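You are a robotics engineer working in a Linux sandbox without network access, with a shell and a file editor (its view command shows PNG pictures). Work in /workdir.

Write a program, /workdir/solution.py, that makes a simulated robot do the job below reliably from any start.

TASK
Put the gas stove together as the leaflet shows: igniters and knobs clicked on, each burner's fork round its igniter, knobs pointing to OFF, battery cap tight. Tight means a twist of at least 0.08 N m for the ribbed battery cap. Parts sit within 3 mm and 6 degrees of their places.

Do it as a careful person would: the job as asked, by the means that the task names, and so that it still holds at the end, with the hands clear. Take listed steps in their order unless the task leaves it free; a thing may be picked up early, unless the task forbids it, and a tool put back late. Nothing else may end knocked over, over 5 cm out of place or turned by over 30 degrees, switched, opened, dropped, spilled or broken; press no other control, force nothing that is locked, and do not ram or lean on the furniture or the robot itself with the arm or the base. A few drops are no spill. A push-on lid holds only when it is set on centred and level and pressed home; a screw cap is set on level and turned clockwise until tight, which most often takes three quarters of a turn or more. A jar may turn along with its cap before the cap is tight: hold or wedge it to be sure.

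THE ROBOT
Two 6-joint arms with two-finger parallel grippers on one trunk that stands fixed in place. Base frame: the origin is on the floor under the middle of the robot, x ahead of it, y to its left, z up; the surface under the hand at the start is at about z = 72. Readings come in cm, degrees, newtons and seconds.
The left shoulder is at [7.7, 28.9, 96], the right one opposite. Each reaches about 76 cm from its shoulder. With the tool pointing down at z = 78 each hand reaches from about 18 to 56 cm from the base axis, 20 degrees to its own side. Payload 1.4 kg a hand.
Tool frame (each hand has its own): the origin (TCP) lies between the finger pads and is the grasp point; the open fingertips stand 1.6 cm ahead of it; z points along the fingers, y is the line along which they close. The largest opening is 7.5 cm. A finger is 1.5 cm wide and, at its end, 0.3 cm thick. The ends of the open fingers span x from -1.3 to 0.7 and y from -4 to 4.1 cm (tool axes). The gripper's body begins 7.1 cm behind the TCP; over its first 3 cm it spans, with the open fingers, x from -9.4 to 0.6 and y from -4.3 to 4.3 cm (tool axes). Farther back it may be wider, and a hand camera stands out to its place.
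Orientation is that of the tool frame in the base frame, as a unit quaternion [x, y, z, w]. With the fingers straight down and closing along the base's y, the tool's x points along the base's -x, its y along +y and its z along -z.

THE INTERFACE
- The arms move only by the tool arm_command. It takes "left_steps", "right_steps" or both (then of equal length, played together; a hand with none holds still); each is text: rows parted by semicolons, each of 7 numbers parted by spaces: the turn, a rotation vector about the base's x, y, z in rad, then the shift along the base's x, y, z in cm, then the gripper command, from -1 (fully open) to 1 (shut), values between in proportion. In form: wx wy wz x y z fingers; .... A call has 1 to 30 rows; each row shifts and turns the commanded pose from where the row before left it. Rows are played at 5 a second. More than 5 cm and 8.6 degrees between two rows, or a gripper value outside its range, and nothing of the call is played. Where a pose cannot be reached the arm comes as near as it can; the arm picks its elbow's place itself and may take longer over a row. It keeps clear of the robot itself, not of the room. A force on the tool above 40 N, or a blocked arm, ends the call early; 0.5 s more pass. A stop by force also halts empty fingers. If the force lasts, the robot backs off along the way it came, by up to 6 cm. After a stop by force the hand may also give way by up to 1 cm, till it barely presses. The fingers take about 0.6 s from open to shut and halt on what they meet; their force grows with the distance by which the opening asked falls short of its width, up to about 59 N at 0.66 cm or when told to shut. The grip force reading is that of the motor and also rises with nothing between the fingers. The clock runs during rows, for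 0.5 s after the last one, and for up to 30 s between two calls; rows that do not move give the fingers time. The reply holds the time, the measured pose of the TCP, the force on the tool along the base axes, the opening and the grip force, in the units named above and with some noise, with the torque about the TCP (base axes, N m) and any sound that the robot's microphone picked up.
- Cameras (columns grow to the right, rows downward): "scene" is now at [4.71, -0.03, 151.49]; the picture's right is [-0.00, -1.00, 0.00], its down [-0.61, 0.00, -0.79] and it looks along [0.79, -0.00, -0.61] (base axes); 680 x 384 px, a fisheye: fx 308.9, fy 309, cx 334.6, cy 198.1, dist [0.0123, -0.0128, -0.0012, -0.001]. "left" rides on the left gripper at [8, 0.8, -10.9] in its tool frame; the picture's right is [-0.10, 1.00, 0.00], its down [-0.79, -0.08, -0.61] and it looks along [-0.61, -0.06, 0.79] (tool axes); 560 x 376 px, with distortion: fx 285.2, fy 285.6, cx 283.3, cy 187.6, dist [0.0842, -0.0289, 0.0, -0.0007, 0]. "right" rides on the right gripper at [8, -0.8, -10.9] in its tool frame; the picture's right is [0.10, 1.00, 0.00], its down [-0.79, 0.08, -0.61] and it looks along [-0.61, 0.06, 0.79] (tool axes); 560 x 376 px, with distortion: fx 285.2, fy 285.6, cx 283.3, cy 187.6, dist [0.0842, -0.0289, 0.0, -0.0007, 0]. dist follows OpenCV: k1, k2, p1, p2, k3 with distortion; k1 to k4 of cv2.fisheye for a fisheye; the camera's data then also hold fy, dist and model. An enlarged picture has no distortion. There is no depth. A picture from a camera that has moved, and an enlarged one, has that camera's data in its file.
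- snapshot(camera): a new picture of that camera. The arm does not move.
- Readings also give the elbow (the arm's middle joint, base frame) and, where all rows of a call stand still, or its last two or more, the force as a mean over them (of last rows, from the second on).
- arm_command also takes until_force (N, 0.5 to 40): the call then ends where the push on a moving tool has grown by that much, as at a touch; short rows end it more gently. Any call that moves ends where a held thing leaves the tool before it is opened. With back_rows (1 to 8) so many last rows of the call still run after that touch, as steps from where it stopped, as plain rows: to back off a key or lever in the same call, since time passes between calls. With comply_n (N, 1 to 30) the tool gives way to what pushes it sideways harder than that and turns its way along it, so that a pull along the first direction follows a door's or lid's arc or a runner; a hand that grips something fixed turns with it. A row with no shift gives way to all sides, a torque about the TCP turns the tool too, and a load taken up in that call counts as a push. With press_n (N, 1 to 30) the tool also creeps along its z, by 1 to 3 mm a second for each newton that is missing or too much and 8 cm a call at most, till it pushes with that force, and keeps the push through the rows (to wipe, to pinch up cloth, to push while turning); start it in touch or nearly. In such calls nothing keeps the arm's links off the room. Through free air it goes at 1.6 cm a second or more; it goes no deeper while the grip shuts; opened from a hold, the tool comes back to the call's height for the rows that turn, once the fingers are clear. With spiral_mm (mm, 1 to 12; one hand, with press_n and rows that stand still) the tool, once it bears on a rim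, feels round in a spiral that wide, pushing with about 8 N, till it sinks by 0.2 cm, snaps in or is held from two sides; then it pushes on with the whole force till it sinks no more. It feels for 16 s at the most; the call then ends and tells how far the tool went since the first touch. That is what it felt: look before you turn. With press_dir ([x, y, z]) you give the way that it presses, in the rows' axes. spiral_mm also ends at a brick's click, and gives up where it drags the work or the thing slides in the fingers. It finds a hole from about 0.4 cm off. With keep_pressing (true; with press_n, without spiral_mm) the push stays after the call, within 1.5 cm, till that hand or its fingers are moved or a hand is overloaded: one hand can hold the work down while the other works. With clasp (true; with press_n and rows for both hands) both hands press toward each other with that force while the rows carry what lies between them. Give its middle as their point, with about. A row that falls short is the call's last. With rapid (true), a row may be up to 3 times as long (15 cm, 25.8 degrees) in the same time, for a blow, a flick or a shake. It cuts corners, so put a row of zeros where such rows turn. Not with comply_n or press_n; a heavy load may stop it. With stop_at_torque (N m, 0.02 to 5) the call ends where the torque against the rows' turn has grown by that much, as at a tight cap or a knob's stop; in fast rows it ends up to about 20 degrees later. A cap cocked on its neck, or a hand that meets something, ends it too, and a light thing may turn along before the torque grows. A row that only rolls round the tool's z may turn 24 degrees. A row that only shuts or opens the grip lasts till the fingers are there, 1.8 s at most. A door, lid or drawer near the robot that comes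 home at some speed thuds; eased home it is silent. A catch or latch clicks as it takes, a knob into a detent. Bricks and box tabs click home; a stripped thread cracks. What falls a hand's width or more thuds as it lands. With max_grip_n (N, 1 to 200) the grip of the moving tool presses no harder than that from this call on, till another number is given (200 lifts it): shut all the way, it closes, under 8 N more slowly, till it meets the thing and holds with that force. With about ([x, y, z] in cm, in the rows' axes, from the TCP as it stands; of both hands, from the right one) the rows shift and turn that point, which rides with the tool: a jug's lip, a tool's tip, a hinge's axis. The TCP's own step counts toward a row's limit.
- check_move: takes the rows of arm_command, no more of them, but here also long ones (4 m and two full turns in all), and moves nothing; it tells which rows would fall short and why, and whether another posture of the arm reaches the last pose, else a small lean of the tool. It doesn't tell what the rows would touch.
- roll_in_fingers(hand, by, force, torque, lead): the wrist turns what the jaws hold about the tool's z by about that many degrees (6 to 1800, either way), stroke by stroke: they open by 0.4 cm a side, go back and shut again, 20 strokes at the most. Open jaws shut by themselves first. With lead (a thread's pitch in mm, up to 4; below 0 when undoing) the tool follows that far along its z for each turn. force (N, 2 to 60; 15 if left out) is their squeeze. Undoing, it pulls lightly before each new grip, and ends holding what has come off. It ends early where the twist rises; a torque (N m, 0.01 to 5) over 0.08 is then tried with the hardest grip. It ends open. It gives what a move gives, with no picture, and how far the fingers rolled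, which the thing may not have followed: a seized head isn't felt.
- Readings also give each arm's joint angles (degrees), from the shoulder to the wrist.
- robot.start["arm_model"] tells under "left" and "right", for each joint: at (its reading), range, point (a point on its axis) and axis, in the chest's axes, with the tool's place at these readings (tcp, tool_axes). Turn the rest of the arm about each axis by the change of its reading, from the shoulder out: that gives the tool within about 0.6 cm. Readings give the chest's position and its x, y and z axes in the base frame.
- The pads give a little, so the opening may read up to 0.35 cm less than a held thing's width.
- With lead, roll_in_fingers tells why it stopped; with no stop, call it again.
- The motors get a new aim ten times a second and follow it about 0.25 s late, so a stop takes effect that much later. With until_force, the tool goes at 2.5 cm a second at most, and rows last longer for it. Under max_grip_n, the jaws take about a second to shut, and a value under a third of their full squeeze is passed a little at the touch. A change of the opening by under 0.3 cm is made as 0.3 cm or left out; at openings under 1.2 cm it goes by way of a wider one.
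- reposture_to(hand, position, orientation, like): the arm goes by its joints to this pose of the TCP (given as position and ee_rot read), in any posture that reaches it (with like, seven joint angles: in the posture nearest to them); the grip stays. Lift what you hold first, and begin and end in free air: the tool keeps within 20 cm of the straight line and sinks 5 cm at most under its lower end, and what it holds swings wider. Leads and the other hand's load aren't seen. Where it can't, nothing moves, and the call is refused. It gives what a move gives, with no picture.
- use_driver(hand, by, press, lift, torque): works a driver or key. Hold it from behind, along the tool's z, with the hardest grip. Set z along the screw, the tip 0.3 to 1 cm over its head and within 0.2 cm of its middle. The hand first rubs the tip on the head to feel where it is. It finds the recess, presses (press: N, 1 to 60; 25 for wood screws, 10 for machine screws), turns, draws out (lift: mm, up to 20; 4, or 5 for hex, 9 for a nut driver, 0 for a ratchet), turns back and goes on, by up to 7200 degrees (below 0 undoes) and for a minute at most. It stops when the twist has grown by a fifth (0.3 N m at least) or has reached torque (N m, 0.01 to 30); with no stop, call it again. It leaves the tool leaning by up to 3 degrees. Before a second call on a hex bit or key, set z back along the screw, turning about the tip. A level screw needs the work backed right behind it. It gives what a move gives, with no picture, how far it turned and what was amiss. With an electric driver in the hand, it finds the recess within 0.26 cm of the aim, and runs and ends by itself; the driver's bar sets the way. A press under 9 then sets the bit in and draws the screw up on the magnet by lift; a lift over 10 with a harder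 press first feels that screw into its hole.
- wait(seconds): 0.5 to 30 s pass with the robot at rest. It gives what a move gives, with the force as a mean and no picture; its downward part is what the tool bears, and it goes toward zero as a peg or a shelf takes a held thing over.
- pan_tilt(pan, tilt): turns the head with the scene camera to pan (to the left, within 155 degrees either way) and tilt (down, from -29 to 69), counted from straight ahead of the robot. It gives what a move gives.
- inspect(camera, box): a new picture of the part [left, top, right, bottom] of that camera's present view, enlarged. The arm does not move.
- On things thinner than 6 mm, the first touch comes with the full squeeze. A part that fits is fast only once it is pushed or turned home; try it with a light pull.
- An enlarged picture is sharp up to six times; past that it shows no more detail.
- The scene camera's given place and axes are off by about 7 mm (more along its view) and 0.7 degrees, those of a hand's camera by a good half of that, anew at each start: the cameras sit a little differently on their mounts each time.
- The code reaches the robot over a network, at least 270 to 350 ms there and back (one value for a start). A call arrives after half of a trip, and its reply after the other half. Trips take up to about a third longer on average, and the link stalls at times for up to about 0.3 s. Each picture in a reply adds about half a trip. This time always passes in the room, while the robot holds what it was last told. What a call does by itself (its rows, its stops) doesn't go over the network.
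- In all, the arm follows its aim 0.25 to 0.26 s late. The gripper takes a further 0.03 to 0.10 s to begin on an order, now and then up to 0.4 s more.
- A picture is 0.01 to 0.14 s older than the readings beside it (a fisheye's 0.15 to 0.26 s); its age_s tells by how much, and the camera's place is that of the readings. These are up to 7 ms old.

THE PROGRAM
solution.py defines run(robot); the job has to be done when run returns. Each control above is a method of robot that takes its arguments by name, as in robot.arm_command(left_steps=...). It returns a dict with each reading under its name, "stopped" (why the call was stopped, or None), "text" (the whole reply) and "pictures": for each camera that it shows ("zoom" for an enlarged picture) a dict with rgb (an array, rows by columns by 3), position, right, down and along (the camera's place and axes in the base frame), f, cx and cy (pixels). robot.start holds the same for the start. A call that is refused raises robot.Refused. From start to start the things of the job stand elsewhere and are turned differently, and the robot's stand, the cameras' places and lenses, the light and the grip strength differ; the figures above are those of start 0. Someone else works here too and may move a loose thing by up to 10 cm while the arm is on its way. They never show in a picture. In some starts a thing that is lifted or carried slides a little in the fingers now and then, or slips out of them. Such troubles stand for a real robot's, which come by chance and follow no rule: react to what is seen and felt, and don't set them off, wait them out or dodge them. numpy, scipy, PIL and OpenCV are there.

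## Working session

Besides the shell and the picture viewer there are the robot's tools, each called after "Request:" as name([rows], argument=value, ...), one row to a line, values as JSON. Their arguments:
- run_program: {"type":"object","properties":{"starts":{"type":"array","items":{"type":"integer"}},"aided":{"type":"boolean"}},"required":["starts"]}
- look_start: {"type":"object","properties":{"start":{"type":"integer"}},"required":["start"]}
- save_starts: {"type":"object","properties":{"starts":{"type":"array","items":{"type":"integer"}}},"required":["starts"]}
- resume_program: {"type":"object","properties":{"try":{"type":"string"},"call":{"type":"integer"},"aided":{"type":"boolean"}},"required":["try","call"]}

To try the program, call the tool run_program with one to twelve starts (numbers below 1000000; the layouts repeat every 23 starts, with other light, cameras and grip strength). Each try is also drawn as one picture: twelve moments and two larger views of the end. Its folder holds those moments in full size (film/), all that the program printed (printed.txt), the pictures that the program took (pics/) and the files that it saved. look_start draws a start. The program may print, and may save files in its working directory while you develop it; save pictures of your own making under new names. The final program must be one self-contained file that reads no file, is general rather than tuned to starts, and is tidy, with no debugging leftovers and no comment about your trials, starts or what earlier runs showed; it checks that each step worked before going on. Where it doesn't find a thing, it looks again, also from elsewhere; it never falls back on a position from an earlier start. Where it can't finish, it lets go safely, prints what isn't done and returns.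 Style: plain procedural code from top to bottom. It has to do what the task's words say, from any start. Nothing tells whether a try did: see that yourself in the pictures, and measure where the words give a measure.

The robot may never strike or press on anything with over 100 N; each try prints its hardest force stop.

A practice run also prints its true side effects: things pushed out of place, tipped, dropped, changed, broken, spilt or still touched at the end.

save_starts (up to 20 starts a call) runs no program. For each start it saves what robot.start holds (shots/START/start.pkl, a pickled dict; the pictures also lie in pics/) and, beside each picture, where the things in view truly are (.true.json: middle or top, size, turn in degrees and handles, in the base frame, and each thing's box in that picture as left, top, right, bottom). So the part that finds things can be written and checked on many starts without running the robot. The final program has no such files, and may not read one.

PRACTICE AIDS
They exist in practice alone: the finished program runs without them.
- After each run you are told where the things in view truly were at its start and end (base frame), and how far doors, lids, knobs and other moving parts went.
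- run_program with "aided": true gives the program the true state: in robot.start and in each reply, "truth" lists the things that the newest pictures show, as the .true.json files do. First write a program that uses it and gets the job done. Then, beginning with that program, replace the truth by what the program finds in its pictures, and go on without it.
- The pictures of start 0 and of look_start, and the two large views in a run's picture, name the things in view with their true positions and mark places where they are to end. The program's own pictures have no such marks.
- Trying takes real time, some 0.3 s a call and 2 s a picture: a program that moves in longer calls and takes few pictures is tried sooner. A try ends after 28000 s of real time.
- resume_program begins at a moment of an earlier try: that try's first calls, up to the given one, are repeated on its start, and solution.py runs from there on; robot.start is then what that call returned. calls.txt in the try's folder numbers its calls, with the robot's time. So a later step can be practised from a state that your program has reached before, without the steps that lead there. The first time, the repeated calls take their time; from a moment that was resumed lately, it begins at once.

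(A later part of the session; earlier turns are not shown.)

```bash
cd /workdir; cat src/g_see.py src/h_plan.py
```

```text
# ---------------------------------------------------------------- looking

def new_arm(robot, name, unsure):
    """An arm's state. Its camera's true place on the gripper is found from the fingers in the first picture."""
    doubt = spread(.8, .8, 1, 1.2, 1.2, 1.2, .5, .6, .6, 2, 1, 2, .3, .3, .3, .05, .05, .05, .7, .7, .7)
    arm = dict(name=name, side=SIDE[name], robot=robot, grip=-1, held=None, errors=np.zeros(len(doubt)), doubt=doubt,
               pulse=np.tile(PULSE_START, (2, 1)), unsure=unsure, views=0)
    take_readings(arm, robot.start)
    picture = read_picture(robot.start['pictures'][name])
    picture['pose'] = arm['given_mount'] = inverse(arm['read']) @ picture['pose']
    T, share, _ = fit_pose(picture, fingers_shape(arm['width']), np.eye(4), spread(.4, .4, .4, .3, .3, .3))
    note('fingers', name, share, twist_of(T))  # dev
    arm['mount'] = inverse(T) @ picture['pose']
    arm['lens'] = {key: picture[key] for key in ('focus', 'middle', 'dist', 'model', 'size')}
    return arm


def box_around(view, points, margin):
    """The box of a camera's view that holds these points."""
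    pixels = project(view, points)
    size = min((pixels.max(0) - pixels.min(0)).max() + 2 * margin, view['size'].min())
    corner = np.clip((pixels.max(0) + pixels.min(0) - size) / 2, 0, view['size'] - size)
    return [int(value) for value in (*corner, *(corner + size))]


def hand_picture(arm, points=None, margin=25):
    """A picture from the hand, enlarged round the points if there are any, with the fingers left out."""
    if points is None:
        data = arm['robot'].snapshot(camera=arm['name'])['pictures'][arm['name']]
    else:
        box = box_around(dict(arm['lens'], pose=tool_pose(arm) @ arm['mount']), points, margin)
        data = arm['robot'].inspect(camera=arm['name'], box=box)['pictures']['zoom']
    picture = read_picture(data)
    arm['q'] = backward(arm['side'], picture['pose'] @ inverse(arm['given_mount']))[0]
    picture['pose'] = tool_pose(arm) @ arm['mount']
    for piece in FINGER_PIECES:
        for side in (1, -1):
            corners = np.array([(x, side * (arm['width'] / 2 + y), z) for x, z, *span in piece for y in span])
            hide(picture, apply(tool_pose(arm), corners), int(1 + picture['focus'][0] / 190))
    return picture


def tool_rotation(yaw, tilt):
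    """The tool pointing down and, by the tilt, forward along the yaw, with the fingers side by side."""
    return turn(UP * yaw) @ turn((0, 180 - tilt, 0))


def view_from(job, arm, T):
    """A picture from the hand at this pose, or None if it does not get there."""
    try:
        make_room(job, arm)
        travel(arm, T)
        return hand_picture(arm)
    except Setback as trouble:
        print(f'Setback: {trouble}')
        note('SETBACK', trouble, level=0)  # dev
        rise_clear(arm)


def standing(job):
    """The shapes and poses of the parts that are already on the stove."""
    return [(SHAPES[kind], job['stove'] @ seat) for kind, seat in job['seated']]


def calibrate(job, arm):
    """Find the arm's errors from how the stove looks to its camera from several poses."""
    side = arm['side']
    for x, y, z, tilt, swing in ((14, -16, 19, 15, 0), (12, -6, 16, 35, 0), (3, -12, 15, 25, -15), (18, -13, 14, 5, -25),
                                 (8, -18, 13, 40, 20), (12, -2, 13, 35, 0)):
        point = apply(job['stove'], (-side * x, y, z))
        poses = [frame(point, tool_rotation(heading(arm, point) + side * swing, tilt + more))
                 for more in (*range(0, 56 - tilt, 5), -10, -20, -30)]
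        poses = [T for T in poses if can_reach(arm, T, 2)]
        picture = poses and view_from(job, arm, poses[0])
        if not picture:
            continue
        pivot = tool_pose(arm)[:3, 3]
        H = np.array([twist_of(tool_pose(arm, errors=arm['errors'] + change) @ inverse(tool_pose(arm)), pivot)
                      for change in -.01 * np.eye(len(arm['errors']))]).T * 100
        doubt = H @ arm['doubt'] @ H.T + spread(.12, .12, .15, .08, .08, .05)
        T, share, left = fit_pose(picture, SHAPES['stove'], job['stove'], doubt, standing(job), pivot)
        note('calibrate', share, twist_of(T @ inverse(job['stove']), pivot))  # dev
        keep('calibrate', picture, [('stove', T)])  # dev
        if share > .6:
            gain = arm['doubt'] @ H.T @ np.linalg.inv(doubt)
            arm['errors'] = arm['errors'] + gain @ twist_of(T @ inverse(job['stove']), pivot)
            arm['doubt'] = arm['doubt'] - gain @ (doubt - left) @ gain.T
            arm['views'] += 1
    note('errors', arm['errors'])  # dev


def ready_arms(job):
    return [arm for arm in job['arms'].values() if arm['views'] > 1]


def scene_pictures(job, stove):
    """Enlarged pictures from the head of a stove that stands about there, and of the table on both its sides."""
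    job['robot'].pan_tilt(pan=float(np.degrees(np.arctan2(stove[1, 3], stove[0, 3]))), tilt=52)
    wide = read_picture(job['robot'].snapshot(camera='scene')['pictures']['scene'])
    boxes = [box_around(wide, apply(stove, [(x, -5, 1)]), 95) for x in (0, -38, 38)]
    return [read_picture(job['robot'].inspect(camera='scene', box=box)['pictures']['zoom']) for box in boxes]


def survey(job):
    """Find the stove with the head's camera, and then the things whose places are not known."""
    for pan in (None, 0, 45, -45):
        guess = job['stove']
        if pan is not None:
            job['robot'].pan_tilt(pan=pan, tilt=52)
            guess = find_stove(read_picture(job['robot'].snapshot(camera='scene')['pictures']['scene']))
        if guess is None:
            continue
        pictures = scene_pictures(job, guess)
        T, share, _ = fit_pose(pictures[0], SHAPES['stove'], guess, spread(.8, .8, 3, 1.5, 1.5, 1), standing(job))
        note('scene', share, twist_of(T @ inverse(guess), guess[:3, 3]))  # dev
        if share > .5:
            break
    else:
        raise Setback('the stove is not to be seen')
    if job['stove'] is None or length(T[:2, 3] - job['stove'][:2, 3]) + abs(yaw_of(T) - yaw_of(job['stove'])) / 3 > .6:
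        job['stove'] = upright((*T[:2, 3], TABLE), yaw_of(T))
    for picture in pictures:
        picture['pose'] = job['stove'] @ inverse(T) @ picture['pose']
    spot_lost(job, pictures, table_grid(job['stove'][:3, 3], 70, .45))


def spot_lost(job, pictures, grid):
    for picture in pictures:
        hide(picture, apply(job['stove'], [(x, y, z) for x in (-20.3, 20.3) for y in (-13, 13) for z in (1, TOP)]), 1)
        hide(picture, [PLATFORM * (x, y, z) for x in (0, .5, 1) for y in np.linspace(-1, 1, 21) for z in (1, 1.07)], 1)
        for thing in job['things']:
            hide(picture, apply(thing['pose'], SHAPES[thing['kind']]['points']), 1)
    for thing in find_things(pictures, job['lost'], grid):
        job['lost'].remove(thing['kind'])
        job['things'].append(thing)
        if thing['kind'] == 'rack':
            job['things'] += [dict(kind=slot[0], pose=thing['pose'] @ frame(slot[1]), slot=slot) for slot in job['slots']]
    for picture in pictures: keep('survey', picture, [(t['kind'], t['pose']) for t in job['things']])  # dev
    note('lost', job['lost'])  # dev


def search_by_hand(job):
    """Look over the table, place by place, with the hands' cameras for things that the head does not see."""
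    for x, y in ((30, 6), (-30, 6), (-30, -20), (-6, -22), (20, -22), (45, -15), (-48, -10)):
        spot = apply(job['stove'], (x, y, 0))
        views = [(abs(tilt - 10) + abs(swing) + length(spot[:2] - (6, 30 * arm['side'])) / 2, arm,
                  frame(spot, tool_rotation(heading(arm, spot) + swing, tilt)) @ frame((4, 0, -22)))
                 for tilt in range(-30, 41, 10) for swing in (0, -40, 40) for arm in ready_arms(job) if job['lost']]
        views = [(cost, arm, T) for cost, arm, T in views if (T @ arm['mount'])[0, 3] > PLATFORM[0] and can_reach(arm, T, 2)]
        picture = views and view_from(job, *min(views, key=lambda view: view[0])[1:])
        if picture:
            spot_lost(job, [picture], table_grid(spot, 28, .4))


def lose(job, thing):
    """Forget where a thing was. What stands in the rack is found again with the rack."""
    racked = 'slot' in thing
    job['things'] = [other for other in job['things']
                     if other is not thing and not (racked and ('slot' in other or other['kind'] == 'rack'))]
    job['lost'].append('rack' if racked else thing['kind'])
    job['stale'] = True


def outline_of(job):
    """The hull of everything that stands on the table, within which there surely is table."""
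    things = [dict(kind='stove', pose=job['stove'])] + job['things']
    points = np.vstack([apply(thing['pose'], SHAPES[thing['kind']]['points']) for thing in things])
    return cv2.convexHull(points[:, :2].astype(np.float32))
# ---------------------------------------------------------------- choosing grasps

PAD, NIBS = np.array([-.1, 0, 1.05]), np.array([(.6, 0, 1.6), (-.86, 0, 1.5)])
TILTS = [*range(0, 46, 5), 48, 51, 54, 56, 58, 60, -6, -12, -17, -23, -30]
EASY, BLOCKED = 80, 200


def grasp(kind, part, yaw, tilt, side=1):
    """The tool's pose in a part's frame. A drip ring is pinched across its sloping flange, from one side."""
    R = tool_rotation(yaw, tilt)
    if kind == 'drip ring':
        R = turn(UP * yaw) @ turn((-52 * side, 0, 0)) @ tool_rotation(0, 0)
        return frame(turn(UP * yaw) @ (0, 6.5 * side, 1.34) - R @ PAD, R)
    back = 3.4 if kind == 'pan support' else .09 * max(tilt - 50, 0)
    return frame((*(turn(UP * yaw) @ (-back, 0, 0) - R @ PAD)[:2], part['tip'] - (NIBS @ R[2]).min()), R)


def backed(kind, T, distance):
    """A pose of the tool, drawn back the way it comes to a part of this kind."""
    return T @ frame(-UP * distance) if kind == 'drip ring' else raised(T, distance)


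def hovering(kind, part, T):
    return backed(kind, T, SHAPES[kind]['height'] - part['tip'] + 2.2)


def grasp_yaws(kind, part, radial):
    """The directions, in a part's frame, from which it can be taken by an arm that comes from the radial one."""
    if kind == 'drip ring':
        return np.arange(0, 360, 10)
    fixed = {'knob': (90, 270), 'pan support': (45, 135, 225, 315)} if part['tip'] else {}
    return [yaw for yaw in fixed.get(kind, radial + np.arange(-60, 61, 10))
            if abs(wrap(yaw - radial)) < 110 and not (kind.endswith('head') and abs(wrap(yaw, 180)) < 40)]


def obstacles(job, skip=None):
    """What the gripper must keep clear of, as boxes with round corners: pose, half sizes, radius, height."""
    stove = job['stove']
    found = [(stove, (20, 12.6), .4, TOP), (stove @ frame((22, 6.5, 0)), (1.2, 0), .5, 3.5)]
    found += [(stove @ frame((x, PANEL_Y, 0)), (0, 0), 1., TOP + 1.9) for x in (-BURNER_X, 0, BURNER_X)]
    placed = [(kind, stove @ seat) for kind, seat in job['seated']]
    for kind, T in placed + [(thing['kind'], thing['pose']) for thing in job['things'] if thing is not skip]:
        size = ((12.5, 2), 0) if kind == 'rack' else ((0, 0), SHAPES[kind]['radius'])
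        found.append((T, *size, SHAPES[kind]['height']))
    return found


def clearance(boxes, points):
    """For each point, its distance from the nearest box."""
    gaps = [np.full(len(points), 99.)]
    for T, half, radius, height in boxes:
        local = apply(inverse(T), points)
        beside = length(np.maximum(np.abs(local[:, :2]) - half, 0)) - radius
        gaps.append(np.hypot(np.maximum(beside, 0), np.maximum(local[:, 2] - height, 0)))
    return np.min(gaps, 0)


def finger_points(opening, tips):
    """Points all over the outer faces of the fingers."""
    corners = np.array([(-.86, .32, 1.5), (.48, .32, 1.58), (.48, .8, -1.1), (-4.4, 1.9, -2.5), (.48, 1.65, -3),
                        (-9.4, 2.5, -6.8), (.6, 2.5, -8)])[0 if tips else 2:] + (0, opening / 2, 0)
    points = np.vstack([np.linspace(a, b, 6) for k, a in enumerate(corners) for b in corners[k + 1:k + 5]])
    return np.vstack([points, points * (1, -1, 1)])


def posture_cost(arm, T, fingers, ground, boxes, margin):
    """How awkward a pose of the tool is: the wrist's swing, an arm with less than the margin to spare,
    and nearness to things other than the ground."""
    q, spare = angles_for(arm, T)
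    if spare < margin - 1.2 or not feasible(arm, q):
        return np.inf
    camera = apply(T, [arm['mount'][:3, 3], arm['mount'][:3, 3] + (-1, 0, -2.5)])
    higher = [box for box in boxes if box[0][2, 3] + box[3] > ground + .1]
    gap = min(clearance(boxes, camera).min() - 1.9, camera[:, 2].min() - TABLE - 1.3, clearance(higher, apply(T, fingers)).min())
    strain = abs(q[4] - 90) / 2 + abs(q[5]) / 12 + 30 * max(margin - spare, 0) + max(q[2] - 140, 0) + max(abs(q[3]) - 62, 0)
    return strain + 25 * max(1 - gap, 0) ** 2 + BLOCKED * (gap < .15)


def end_yaws(kind, free, yaw, radial):
    """The turns about its axis that a part may have at its goal. The fingers must miss the sockets round a well."""
    if kind == 'drip ring':
        return [quarter + aside - yaw for quarter in range(0, 360, 90) for aside in (-20, -10, 0, 10, 20)]
    return radial - yaw + np.arange(-60, 61, 10) if free else np.arange(0, 360, SHAPES[kind]['period'])


def plan_move(job, thing, part, goals, wish=None):
    """The cheapest way to take a thing to one of the goals, with its last pose in the stove's frame.
    With a wish, the goals are only places on the way, where the thing is to come as near to that pose as it can."""
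    kind, period = thing['kind'], SHAPES[thing['kind']]['period']
    best, boxes, fetch = dict(cost=np.inf), obstacles(job, thing), wish is not None
    opened, shut = finger_points(min(part['width'] + part['play'], 7.5), True), finger_points(part['width'] + 1, fetch)
    ways = [(0, 1), (0, -1)] if kind == 'drip ring' else [(tilt, 1) for tilt in TILTS if tilt <= part['steep']]
    for tilt, side in ways:
        for arm in ready_arms(job) if abs(tilt) < best['cost'] else ():
            yaws = grasp_yaws(kind, part, heading(arm, thing['pose'][:3, 3]) - yaw_of(thing['pose']))
            picks = [(yaw, thing['pose'] @ grasp(kind, part, yaw, tilt, side)) for yaw in yaws]
            picks = [(abs(tilt) + posture_cost(arm, T, opened, thing['pose'][2, 3], boxes, 2)
                      + 40 * (not feasible(arm, backward(arm['side'], hovering(kind, part, T))[0])), yaw) for yaw, T in picks]
            for cost, yaw in sorted(picks)[:None if period else 1]:
                G = grasp(kind, part, yaw, tilt, side)
                ends = [goal @ upright((0, 0, 0), extra) for goal in goals if cost < best['cost']
                        for extra in end_yaws(kind, fetch or not period, yaw, heading(arm, goal[:3, 3]) - yaw_of(goal))]
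                for end in ends:
                    total = cost + (shortfall(end, wish, period) if fetch else 0)
                    if total < best['cost']:
                        total += posture_cost(arm, raised(end @ G, part['stop']), shut, end[2, 3], boxes,
                                              4 if kind == 'battery cap' and not fetch else 2.2)
                    if total < best['cost']:
                        best = dict(cost=total, thing=thing, part=part, arm=arm, grasp=G, fetch=fetch,
                                    end=inverse(job['stove']) @ end)
    return best


def shortfall(T, wish, period):
    return length(T[:3, 3] - wish[:3, 3]) / 2 + (abs(wrap(yaw_of(T) - yaw_of(wish), period)) * .7 if period else 0)


def free_places(job, thing, near, shun=None):
    """Some places to stand a thing on: on the stove's panel, and on the table within the outline of the first layout."""
    radius, boxes = SHAPES[thing['kind']]['radius'], obstacles(job, thing)
    grid = table_grid(job['stove'][:3, 3], 60, 2.)
    grid = grid[clearance(boxes, grid) > radius + (4 if radius < 4 else 1.5)]
    grid = grid[[cv2.pointPolygonTest(job['outline'], tuple(point[:2]), True) > radius for point in grid]]
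    grid = grid[length(grid - shun) > radius + 18] if shun is not None else grid
    places = []
    for point in grid[np.argsort(length(grid - near))]:
        if len(places) < 4 and all(length(point - place) > 6 for place in places):
            places.append(point)
    panel = apply(job['stove'], [(x, -9.5, TOP) for x in (-16.3, -4.7, 4.7, 16.3)])
    places += list(panel[clearance(boxes[1:], panel) > radius + .8]) if radius < 3 and shun is None else []
    return [upright(place) for place in places]


def plan_drag(job, thing):
    """The easiest way to pull a thing nearer with the back of a finger pressed on its top, as far over it as may be:
    the hand, laid on its side, reaches farther like that than for a grip."""
    shape, place, boxes = SHAPES[thing['kind']], thing['pose'][:3, 3], obstacles(job, thing)
    hand = np.vstack([finger_points(0, True), list(product((-9.4, -6, -2.7, .6), (-4.3, 4.3), (-7.1, -10)))])
    plans = []
    for arm, tilt, side, swing, short in product(ready_arms(job), range(50, 75, 4), (1, -1), (5, 17, 30), (0, .5, 1, 1.4, 1.8, 2.2)):
        ahead = heading(arm, place) - side * swing
        R = tool_rotation(ahead, tilt) @ turn(UP * 90 * side)
        nib = place + turn(UP * ahead) @ (shape['radius'] + .3 - short, 0, shape['height'] - .15 * (not short))
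        T = frame(nib - R @ (-.2, -.32 * side, 1.55), R)
        start = tilt + 12 * short * (2 + short) + posture_cost(arm, T, hand, TABLE, boxes, 2.1)
        for aside in (0, -20, 20, -40, 40) if start < BLOCKED + 100 else ():
            pull = turn(UP * (ahead + aside)) @ (-5, 0, 0)
            room = clearance(boxes, place + np.outer((.3, .65, 1), pull)).min() - shape['radius']
            cost = start + abs(aside) / 2 + posture_cost(arm, frame(pull) @ T, hand, TABLE, boxes, 2.1) + 10 * max(2.5 - room, 0)
            plans.append(dict(cost=cost / 1.3 + BLOCKED * (room < .3), thing=thing, arm=arm, pull=pull, fetch=True,
                              part=handling(0, shape['height'], play=0, rests=True), grasp=inverse(thing['pose']) @ T))
    return min([dict(cost=np.inf)] + plans, key=lambda plan: plan['cost'])


def candidates(job, kind):
    return [thing for thing in job['things'] if thing['kind'] == kind]


def next_move(job, kind, goal, detours):
    """Take the nearest such part to the goal if that is easy, or if there have been enough detours;
    else bring it nearer or turn it; else clear away what hinders both."""
    if not candidates(job, kind):
        raise Setback(f'no {kind} is to be seen')
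    thing = min(candidates(job, kind), key=lambda thing: length(thing['pose'][:3, 3] - goal[:3, 3]))
    far = SHAPES[kind]['radius'] < 3 and length(np.abs(thing['pose'][:2, 3]) - (6, 30)) > 64

    def options(job):
        direct = plan_move(job, thing, HANDLING[thing['kind']], [goal])
        if direct['cost'] < (EASY if detours < 2 else BLOCKED if detours < 4 else np.inf) or thing['kind'] not in FETCHING:
            return direct
        fetch = plan_move(job, thing, FETCHING[thing['kind']], free_places(job, thing, goal[:3, 3]), goal)
        sure = fetch['cost'] < BLOCKED and can_reach(fetch['arm'], thing['pose'] @ fetch['grasp'], 1.7)
        if far and not sure:
            drag = plan_drag(job, thing)
            fetch = drag if drag['cost'] < BLOCKED else fetch
        return fetch if fetch['cost'] < BLOCKED else direct

    plan = options(job)
    for other in sorted(job['things'], key=lambda other: length(other['pose'][:3, 3] - thing['pose'][:3, 3]))[1:5]:
        if plan['cost'] >= BLOCKED and other['kind'] in FETCHING and detours < 4:
            if options(dict(job, things=[kept for kept in job['things'] if kept is not other]))['cost'] < BLOCKED:
                wish = upright(other['pose'][:3, 3], yaw_of(job['stove']))
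                places = free_places(job, other, wish[:3, 3], thing['pose'][:3, 3])
                plan = min(plan, plan_move(job, other, FETCHING[other['kind']], places, wish), key=lambda plan: plan['cost'])
    if plan['cost'] == np.inf:
        lose(job, thing)
        raise Setback(f"the {thing['kind']} is out of reach")
    note('plan', plan['thing']['kind'], plan['fetch'], plan['cost'], plan['arm']['name'], 180 - lean_of(plan['grasp']))  # dev
    return plan
```

```bash
cd /workdir; cat src/i_handle.py src/z_run.py
```

```text
# ---------------------------------------------------------------- measuring parts

def picture_of(arm, kind, T, margin):
    r, h = SHAPES[kind]['radius'], SHAPES[kind]['height']
    corners = apply(T, [(x, y, z) for x, y in ((r, 0), (-r, 0), (0, r), (0, -r)) for z in (0, h)])
    return hand_picture(arm, corners if r < 4 else None, margin)


def look_at_thing(job, arm, thing, doubt, least=.45):
    """Measure where a loose thing stands. Tells whether the hand's camera confirms at least that share of it."""
    kind = thing['kind']
    picture = picture_of(arm, kind, thing['pose'], 18 + 25 * np.sqrt(doubt[3, 3] + doubt[4, 4]))
    rack = [(SHAPES['rack'], other['pose']) for other in job['things'] if other['kind'] == 'rack']
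    if doubt[2, 2] > 25:
        T, share, doubt = fit_thing(picture, kind, thing['pose'], doubt, rack)
    else:
        T, share, doubt = fit_pose(picture, SHAPES[kind], thing['pose'], doubt, rack)
    note('thing', kind, share, twist_of(T @ inverse(thing['pose']), T[:3, 3]), T[2, 3] - TABLE)  # dev
    keep('thing', picture, [(kind, T)])  # dev
    if share > least:
        thing.update(pose=T, doubt=doubt)
    return share > least


def held_pose(arm):
    return tool_pose(arm) @ arm['held']['in_hand']


def look_at_held(arm):
    """Measure how a part sits in the fingers: about as it was gripped, unless it has plainly slid between the pads."""
    held = arm['held']
    picture, tool = picture_of(arm, held['kind'], held_pose(arm), 25), tool_pose(arm)
    firm, axes = spread(1.3, 1.3, 1, .18, .18, .05 if held['rests'] else .12), np.kron(np.eye(2), tool[:3, :3])
    expected, T, share = held_pose(arm), None, 0
    for swing, slide in ((0, 0), (6, .3), (18, .4)):
        if share < .8:
            doubt = firm + axes @ spread(swing / 6, swing, swing / 6, slide, 0, slide) @ axes.T
            pose, confirmed, _ = fit_pose(picture, SHAPES[held['kind']], expected, doubt, pivot=apply(tool, PAD))
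            note('held', confirmed, twist_of(inverse(tool) @ pose @ inverse(held['in_hand']), PAD))  # dev
            if confirmed > share + .12 + swing / 200 and length(twist_of(pose @ inverse(expected), apply(tool, PAD))[3:]) < 1.2:
                T, share = pose, confirmed
    keep('held', picture, [(held['kind'], expected), (held['kind'], expected if T is None else T)])  # dev
    if share > .45:
        held['in_hand'] = inverse(tool) @ T
    return share > .45


def look_at_stove(job, arm, extra=()):
    """The stove's pose as this hand's camera has it now, or None if it is not there."""
    picture, tool, held = hand_picture(arm), tool_pose(arm), arm['held']
    others = standing(job) + list(extra) + ([(SHAPES[held['kind']], held_pose(arm))] if held else [])
    T, share, _ = fit_pose(picture, SHAPES['stove'], job['stove'], spread(.4, .4, .7, .3, .3, .2), others, tool[:3, 3])
    note('stove', share, twist_of(T @ inverse(job['stove']), tool[:3, 3]), np.sqrt(np.diag(_)) * 10)  # dev
    keep('stove', picture, [('stove', T)] + ([(held['kind'], held_pose(arm))] if held else []))  # dev
    return T if share > .42 else None


def seat_pose(job, arm, seat):
    stove = look_at_stove(job, arm)
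    if stove is None:
        job['stale'] = True
        raise Setback('the stove is not where it was')
    return stove @ seat


def look_at_seat(job, arm, kind, seat):
    """Whether a part that was let go sits on its seat."""
    stove = look_at_stove(job, arm, [(SHAPES[kind], job['stove'] @ seat)])
    stove = job['stove'] if stove is None else stove
    picture = picture_of(arm, kind, stove @ seat, 25)
    others = [(SHAPES[other], stove @ place) for other, place in job['seated']] + [(SHAPES['stove'], stove)]
    T, share, _ = fit_pose(picture, SHAPES[kind], stove @ seat, spread(2, 2, 3, .08, .08, .4), others)
    miss = twist_of(inverse(stove) @ T @ inverse(seat), seat[:3, 3])
    note('seated', kind, share, miss)  # dev
    note('   truth', true_of(job['stove'] @ seat, kind))  # dev
    keep('seated', picture, [('stove', stove), (kind, T)])  # dev
    return share > .52 and length(miss[3:]) < .4 and length(miss[:2]) < 5


# ---------------------------------------------------------------- taking and putting

def holds(arm, part):
    return abs(arm['width'] - part['width'] + .15) < .45


def reach_under(arm, T):
    """Slide the open fingers along their length onto a drip ring's flange."""
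    for _ in range(3):
        short = (inverse(tool_pose(arm)) @ T)[2, 3]
        note('short', short)  # dev
        if short < .15:
            return
        glide(arm, straight(arm, T @ frame(UP * (.15 if short > 1 else .3))), .4)
        settle(arm, T, PAD, .2, along=T[:3, 2], pulses=4)


def come_down(arm, T, rests=False):
    """Bring the open fingers the last bit of the way, from just above a pose."""
    settle(arm, T, PAD, .15)
    above = lambda: apply(tool_pose(arm), PAD)[2] - apply(T, PAD)[2]
    if rests:
        touch_down(arm, above(), PAD)
    for least in () if rests else (.25, .35, .35):
        if above() > least:
            lower_by_shoulder(arm, above(), PAD, .7)


def come_over(job, plan):
    """Bring the open fingers over the plan's thing. Tells whether it stands as the plan has it."""
    arm, thing, part, G = (plan[key] for key in ('arm', 'thing', 'part', 'grasp'))
    kind, planned, slack = thing['kind'], thing['pose'], 3 if 'doubt' in thing else 1
    make_room(job, arm)
    set_opening(arm, part['width'] + part['play'])
    travel(arm, hovering(kind, part, planned @ G))
    lean, height = (1.2, .3) if kind == 'drip ring' else (.4, .15)
    if not any(look_at_thing(job, arm, thing, spread(lean, lean, yaw if SHAPES[kind]['period'] else .01, shift, shift, height), least)
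               for yaw, shift, least in ((7, .7, .45), (20, 1.6, .6))):
        lose(job, thing)
        raise Setback(f'the {kind} is not where it was')
    return (length(thing['pose'][:2, 3] - planned[:2, 3]) < .8 * slack and can_reach(arm, thing['pose'] @ G, 0)
            and abs(wrap(yaw_of(thing['pose']) - yaw_of(planned))) < 4 * slack)


def close_on(job, arm, thing, part, G):
    """Look at a thing from close by, bring the fingers round it and shut them."""
    kind, ring = thing['kind'], thing['kind'] == 'drip ring'
    glide(arm, straight(arm, backed(kind, thing['pose'] @ G, 1.4)), 2) if ring else poise(arm, thing['pose'] @ G, PAD)
    if not any(look_at_thing(job, arm, thing, thing['doubt'] + spread(.2, .2, .01, shift, shift, height))
               for shift, height in ((.08, .15 if ring else .06), (.7, .3))):
        raise Setback(f'the {kind} is not seen well')
    T = thing['pose'] @ G
    if not can_reach(arm, T, 0):
        raise Setback(f'the {kind} stands farther off than it seemed to')
    reach_under(arm, T) if ring else come_down(arm, T, part['rests'])
    note('down', twist_of(tool_pose(arm) @ inverse(T), T[:3, 3]), arm['force'])  # dev
    if length(apply(tool_pose(arm), PAD) - apply(T, PAD)) > .9:
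        raise Setback(f'the fingers do not get round the {kind}')
    squeeze(arm, part['grip'])


def take(job, plan):
    """Grip the plan's thing and lift it. A drip ring that feels thick is held by a corner only, and is taken farther round."""
    arm, thing, part, G = (plan[key] for key in ('arm', 'thing', 'part', 'grasp'))
    kind = thing['kind']
    close_on(job, arm, thing, part, G)
    if kind == 'drip ring' and arm['width'] > .715:
        note('thick', arm['width'])  # dev
        open_to(arm, part['width'] + part['play'])
        glide(arm, straight(arm, backed(kind, tool_pose(arm), 2)), 2)
        fingers, boxes = finger_points(part['width'] + part['play'], True), obstacles(job, thing)
        thing['pose'] = min((thing['pose'] @ upright((0, 0, 0), yaw) for yaw in (11, -11)),
                            key=lambda T: posture_cost(arm, T @ G, fingers, T[2, 3], boxes, 1.5))
        close_on(job, arm, thing, part, G)
    gap = apply(tool_pose(arm), NIBS)[:, 2].min() - thing['pose'][2, 3] - part['tip']
    in_hand = inverse(tool_pose(arm)) @ raised(thing['pose'], gap * part['rests'])
    note('gripped', arm['width'], twist_of(in_hand @ G, PAD), 'gap', gap)  # dev
    in_hand[1, 3] -= apply(in_hand, apply(G, PAD))[1]
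    if not holds(arm, part):
        raise Setback(f'the {kind} is not in the fingers')
    arm['held'] = dict(part, kind=kind, thing=thing, in_hand=in_hand, gripped=in_hand, depth=G[2, 3], clicked=False)
    job['things'] = [other for other in job['things'] if other is not thing]
    job['slots'] = [slot for slot in job['slots'] if slot != thing.get('slot')]
    glide(arm, straight(arm, raised(tool_pose(arm), 3)), 1.5)


def drag(job, plan):
    """Press a finger on the plan's thing and pull it nearer."""
    arm, thing = plan['arm'], plan['thing']
    close_on(job, arm, thing, plan['part'], plan['grasp'])
    start = tool_pose(arm)
    glide(arm, straight(arm, frame(plan['pull']) @ start), .7, -UP * 3, PAD)
    note('dragged', twist_of(tool_pose(arm) @ inverse(start), apply(start, PAD)), arm['force'])  # dev
    thing['pose'] = frame((apply(tool_pose(arm), PAD) - apply(start, PAD)) * (1, 1, 0)) @ thing['pose']
    del thing['doubt']
    glide(arm, straight(arm, raised(tool_pose(arm), 3)), 1.5)


def let_go(arm):
    kind = arm['held']['kind']
    open_to(arm, arm['held']['width'] + min(arm['held']['play'], 1.2))
    if arm['name'] in arm['unsure']:
        renew_aim(arm, (backed(kind, arm['read'], 3) - arm['read'])[:3, 3])
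    else:
        glide(arm, straight(arm, backed(kind, tool_pose(arm), 3.5)), 2)


def height_over(arm, goal):
    return held_pose(arm)[2, 3] - goal[2, 3]


def check_hold(job, arm, seat):
    """Look at the held part, and put it back if it has slid too far to be brought level to its seat."""
    held = arm['held']
    seen, slid = look_at_held(arm), length(turn_of(held['in_hand'][:3, :3] @ held['gripped'][:3, :3].T))
    if 'slot' not in held['thing'] and not (seen and slid < 10 and can_reach(arm, job['stove'] @ seat @ inverse(held['in_hand']), .5)):
        set_down(job, arm, held['thing']['pose'])
        raise Setback(f"the {held['kind']} has slid in the fingers")


def set_down(job, arm, end):
    """Stand the held thing on a free place. If it hangs askew, it comes level as it touches."""
    held = arm['held']
    hand = end @ inverse(held['gripped'])
    hang = end[2, 3] - apply(hand @ held['in_hand'], SHAPES[held['kind']]['points'])[:, 2].min()
    travel(arm, raised(hand, 1 + max(hang, 0)))
    touch_down(arm, tool_pose(arm)[2, 3] - hand[2, 3], held['gripped'][:3, 3])
    T = tool_pose(arm) @ held['gripped']
    job['things'].append(dict(kind=held['kind'], pose=upright((*T[:2, 3], end[2, 3]), yaw_of(T))))
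    let_go(arm)


def enter(job, arm, seat, rim, passed):
    """Lower the held part past a rim. Where it lands on the rim, that touch tells how far it is from
    the camera, and the next try is aimed anew. Gives the seat's pose."""
    held, shape = arm['held'], SHAPES[arm['held']['kind']]
    goal = seat_pose(job, arm, seat)
    for nudge in ((0, 0), (0, 0), (.2, 0), (-.2, 0), (0, .15), (0, -.15), (.4, 0), (-.4, 0)):
        aside = frame(turn(UP * heading(arm, goal[:3, 3])) @ (*nudge, 0))
        aim, point = raised(aside @ goal, rim) @ inverse(held['in_hand']), held['in_hand'][:3, 3]
        if height_over(arm, goal) > rim + 1 or lean_of(inverse(goal) @ held_pose(arm)) > 4:
            poise(arm, aim, point)
        if settle(arm, aim, point, held['aim'], min(1, 4 / shape['radius']) if shape['period'] else 99) > .5:
            note('far off')  # dev
            glide(arm, straight(arm, raised(tool_pose(arm), 1.5)), 1.5)
            continue
        report(arm, goal, 'aimed', True)  # dev
        lower_by_shoulder(arm, height_over(arm, goal) - rim + .75, point, 2.5)
        goal = seat_pose(job, arm, seat)
        if passed < height_over(arm, goal) < rim - .1:
            lower_by_shoulder(arm, .5, point, 2.5)
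        report(arm, goal, 'entered', True)  # dev
        if height_over(arm, goal) >= passed:
            ray = apply(tool_pose(arm), point) - apply(tool_pose(arm), arm['mount'][:3, 3])
            farther = np.clip(.85 * (rim - height_over(arm, goal)) / ray[2], -.04, .04)
            held['in_hand'] = frame(tool_pose(arm)[:3, :3].T @ ray * farther) @ held['in_hand']
        elif length((held_pose(arm) - goal)[:2, 3]) < .7:
            return goal
        glide(arm, straight(arm, raised(tool_pose(arm), 2)), 1.5)
        check_hold(job, arm, seat)
    raise Setback(f"the {held['kind']} does not go into its place")


def push_home(arm):
    """Push the held part straight down, briefly and harder each time, until it has clicked."""
    held, q = arm['held'], arm['q']
    for force in range(held['push'], 33, 4):
        if not held['clicked']:
            push = yielding(arm, q, -UP * force, held['in_hand'][:3, 3])
            try:
                play(arm, [q + push * share for share in (.3, .65, 1, 1, .5, 0)])
            except Setback:
                break
            report(arm, DEV['goal'], f'pushed {force}', True)  # dev
    if not held['clicked']:
        raise Setback(f"the {held['kind']} does not click")


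def stroke_poses(job, arm):
    """The poses, by their turn from the present one, through which the hand can turn the held cap clockwise."""
    axis, start, boxes = held_pose(arm)[:3, 3], tool_pose(arm), obstacles(job)
    radial, fingers = wrap(heading(arm, axis) - yaw_of(start) - 180), finger_points(5, False)
    poses = {yaw: twist(np.r_[0, 0, yaw, 0, 0, 0], axis) @ start for yaw in radial + np.arange(80, -81, -8)}
    runs = [{}]
    for yaw, T in poses.items():
        if posture_cost(arm, raised(T, -.8), fingers, TABLE + TOP + 2, boxes, 2.6) < BLOCKED:
            runs[-1][yaw] = T
        else:
            runs.append({})
    return max(runs, key=len)


def screw_home(job, arm):
    """Turn the held cap clockwise, stroke by stroke, until it meets a twist well over the one asked,
    and meets a harder one early in the next stroke."""
    held, poses, torque = arm['held'], stroke_poses(job, arm), .12
    stroke = [T for yaw, T in poses.items() if yaw < -5]
    for _ in range(40 if len(poses) > 3 else 0):
        start = None
        try:
            if not arm['held']:
                first, *stroke = [raised(T, -.8) for T in poses.values()]
                if arm['name'] in arm['unsure']:
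                    renew_aim(arm)
                glide(arm, straight(arm, first), 7)
                come_down(arm, first)
                note('regrip', twist_of(tool_pose(arm) @ inverse(first), apply(first, PAD)))  # dev
                squeeze(arm, held['grip'])
                arm['held'] = held
            if stroke and holds(arm, held):
                start = tool_pose(arm)
                glide(arm, [angles_for(arm, T)[0] for T in stroke], 7, -UP * 2, PAD, stop_at_torque=torque)
                torque = .12
        except Setback as trouble:
            if 'torque' in str(trouble) and start is not None:
                note('turned', wrap(yaw_of(start) - yaw_of(tool_pose(arm))), torque)  # dev
                if torque > .12 and abs(wrap(yaw_of(start) - yaw_of(tool_pose(arm)))) < 40:
                    return
                torque = .18
        note('stroke', _, len(stroke), torque, 'lag', twist_of(tool_pose(arm) @ inverse(stroke[-1] if stroke else tool_pose(arm)), tool_pose(arm)[:3, 3]), arm['torque'], arm['force'], arm['width'])  # dev
        open_to(arm, 5)
    raise Setback('the battery cap does not get tight')


def put(job, arm, seat):
    """Bring the held part to its seat, fasten it and let go. Tells whether it sits right; one that does not
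    and only lies on its seat is gripped again."""
    held, kind = arm['held'], arm['held']['kind']
    travel(arm, raised(job['stove'] @ seat, held['hover']) @ inverse(held['in_hand']))
    check_hold(job, arm, seat)
    for rim, passed in held['rims']:
        goal = enter(job, arm, seat, rim, passed)
    DEV['goal'] = goal  # dev
    drop = height_over(arm, goal) - held['stop']
    if drop > .5:
        glide(arm, straight(arm, raised(tool_pose(arm), -drop)), .7, -UP * 2, held['in_hand'][:3, 3])
        report(arm, goal, 'lowered', True)  # dev
    if held['push']:
        push_home(arm)
    if kind == 'battery cap':
        screw_home(job, arm)
    released = tool_pose(arm)
    let_go(arm)
    if look_at_seat(job, arm, kind, seat):
        return True
    glide(arm, [drawn_in(arm, raised(tool_pose(arm), 5))])
    seated = look_at_seat(job, arm, kind, seat)
    if seated or held['push'] or kind in ('drip ring', 'battery cap'):
        return seated
    set_opening(arm, held['width'] + held['play'])
    poise(arm, released, PAD)
    come_down(arm, released)
    squeeze(arm, held['grip'])
    arm['held'] = held
    raise Setback(f'the {kind} does not sit right')
# ---------------------------------------------------------------- the job

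def steps():
    """The leaflet's steps in order: the part, and the side of the stove that it goes on."""
    sized = lambda part: [('large ' + part, -1), ('small ' + part, 1)]
    both = lambda part: [(part, -1), (part, 1)]
    return (both('igniter') + both('mixer tube') + both('drip ring') + sized('burner head') + sized('flame ring')
            + sized('burner cap') + both('bezel') + [('battery', 0)] + both('knob') + [('battery cap', 0)] + both('pan support'))


def look_again(job):
    """Find what has gone from its place: with the head, and then from elsewhere with the hands."""
    job['stale'] = False
    make_room(job)
    survey(job)
    if not any(arm['held'] for arm in job['arms'].values()):
        search_by_hand(job)


def back_off(job, arm):
    """Rise clear after a setback. A part that has slipped out is first looked for where it was taken."""
    held = arm['held']
    if held and not holds(arm, held):
        job['things'].append(held['thing'])
        job['slots'] += [held['thing']['slot']] if 'slot' in held['thing'] else []
        arm['held'] = None
    rise_clear(arm)


def fit_part(job, kind, side):
    """Bring a part to its seat, by way of other places if need be, and try again after a setback.
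    Tells whether it sits there."""
    plan, detours, searches = None, 0, 0
    for _ in range(14):
        try:
            holding = plan and plan['arm']['held']
            if job['stale'] or not (holding or candidates(job, kind)):
                searches += 1
                if searches > 3:
                    break
                look_again(job)
            if not holding:
                plan = None
                plan = next_move(job, kind, job['stove'] @ seat_of(kind, side), detours)
                if not come_over(job, plan):
                    continue
                if 'pull' in plan:
                    drag(job, plan)
                    detours += 1
                    continue
                take(job, plan)
            if plan['fetch']:
                set_down(job, plan['arm'], job['stove'] @ plan['end'])
                detours += 1
                checkpoint(job, 'fetched')  # dev
                continue
            DEV['seat'] = plan['end']  # dev
            seated = put(job, plan['arm'], plan['end'])
            job['seated'] += [(kind, plan['end'])] * int(seated)
            return seated
        except Setback as trouble:
            print(f'Setback: {trouble}')
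            note('SETBACK', trouble, level=0)  # dev
            if plan:
                keep('setback', hand_picture(plan['arm']), [])  # dev
                back_off(job, plan['arm'])
            if DEV['n'] > 1100: break  # dev
    return False


def begin(job):
    """Find the stove and the parts, and calibrate both arms."""
    make_room(job)
    survey(job)
    for arm in job['arms'].values():
        calibrate(job, arm)
    search_by_hand(job)
    job['outline'] = outline_of(job)


def stand_down(job):
    """Put down whatever is still held, and take the hands clear."""
    for arm in job['arms'].values():
        for _ in range(3):
            try:
                if arm['held']:
                    set_down(job, arm, arm['held']['thing']['pose'])
                park(arm)
                break
            except Setback as trouble:
                print(f'Setback: {trouble}')
                back_off(job, arm)


def run(robot):
    robot = Proxy(robot)  # dev
    unsure = set(SIDE)
    job = dict(robot=robot, arms={name: new_arm(robot, name, unsure) for name in SIDE}, stove=None, things=[],
               seated=[], lost=list(ON_TABLE), slots=list(IN_RACK), stale=False)
    if RESUME: job = restore(robot)  # dev
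    try:
        begin(job)
        for kind, side in steps():
            if not wanted_step(job, kind, side): continue  # dev
            if not fit_part(job, kind, side):
                break
    except (Setback, robot.Refused) as trouble:
        print(f'Stopped: {trouble}')
    checkpoint(job, 'end')  # dev
    stand_down(job)
    for kind, side in steps()[len(job['seated']):]:
        print(f"Not done: the {kind} {('in the middle', 'on the right', 'on the left')[side]}")
```

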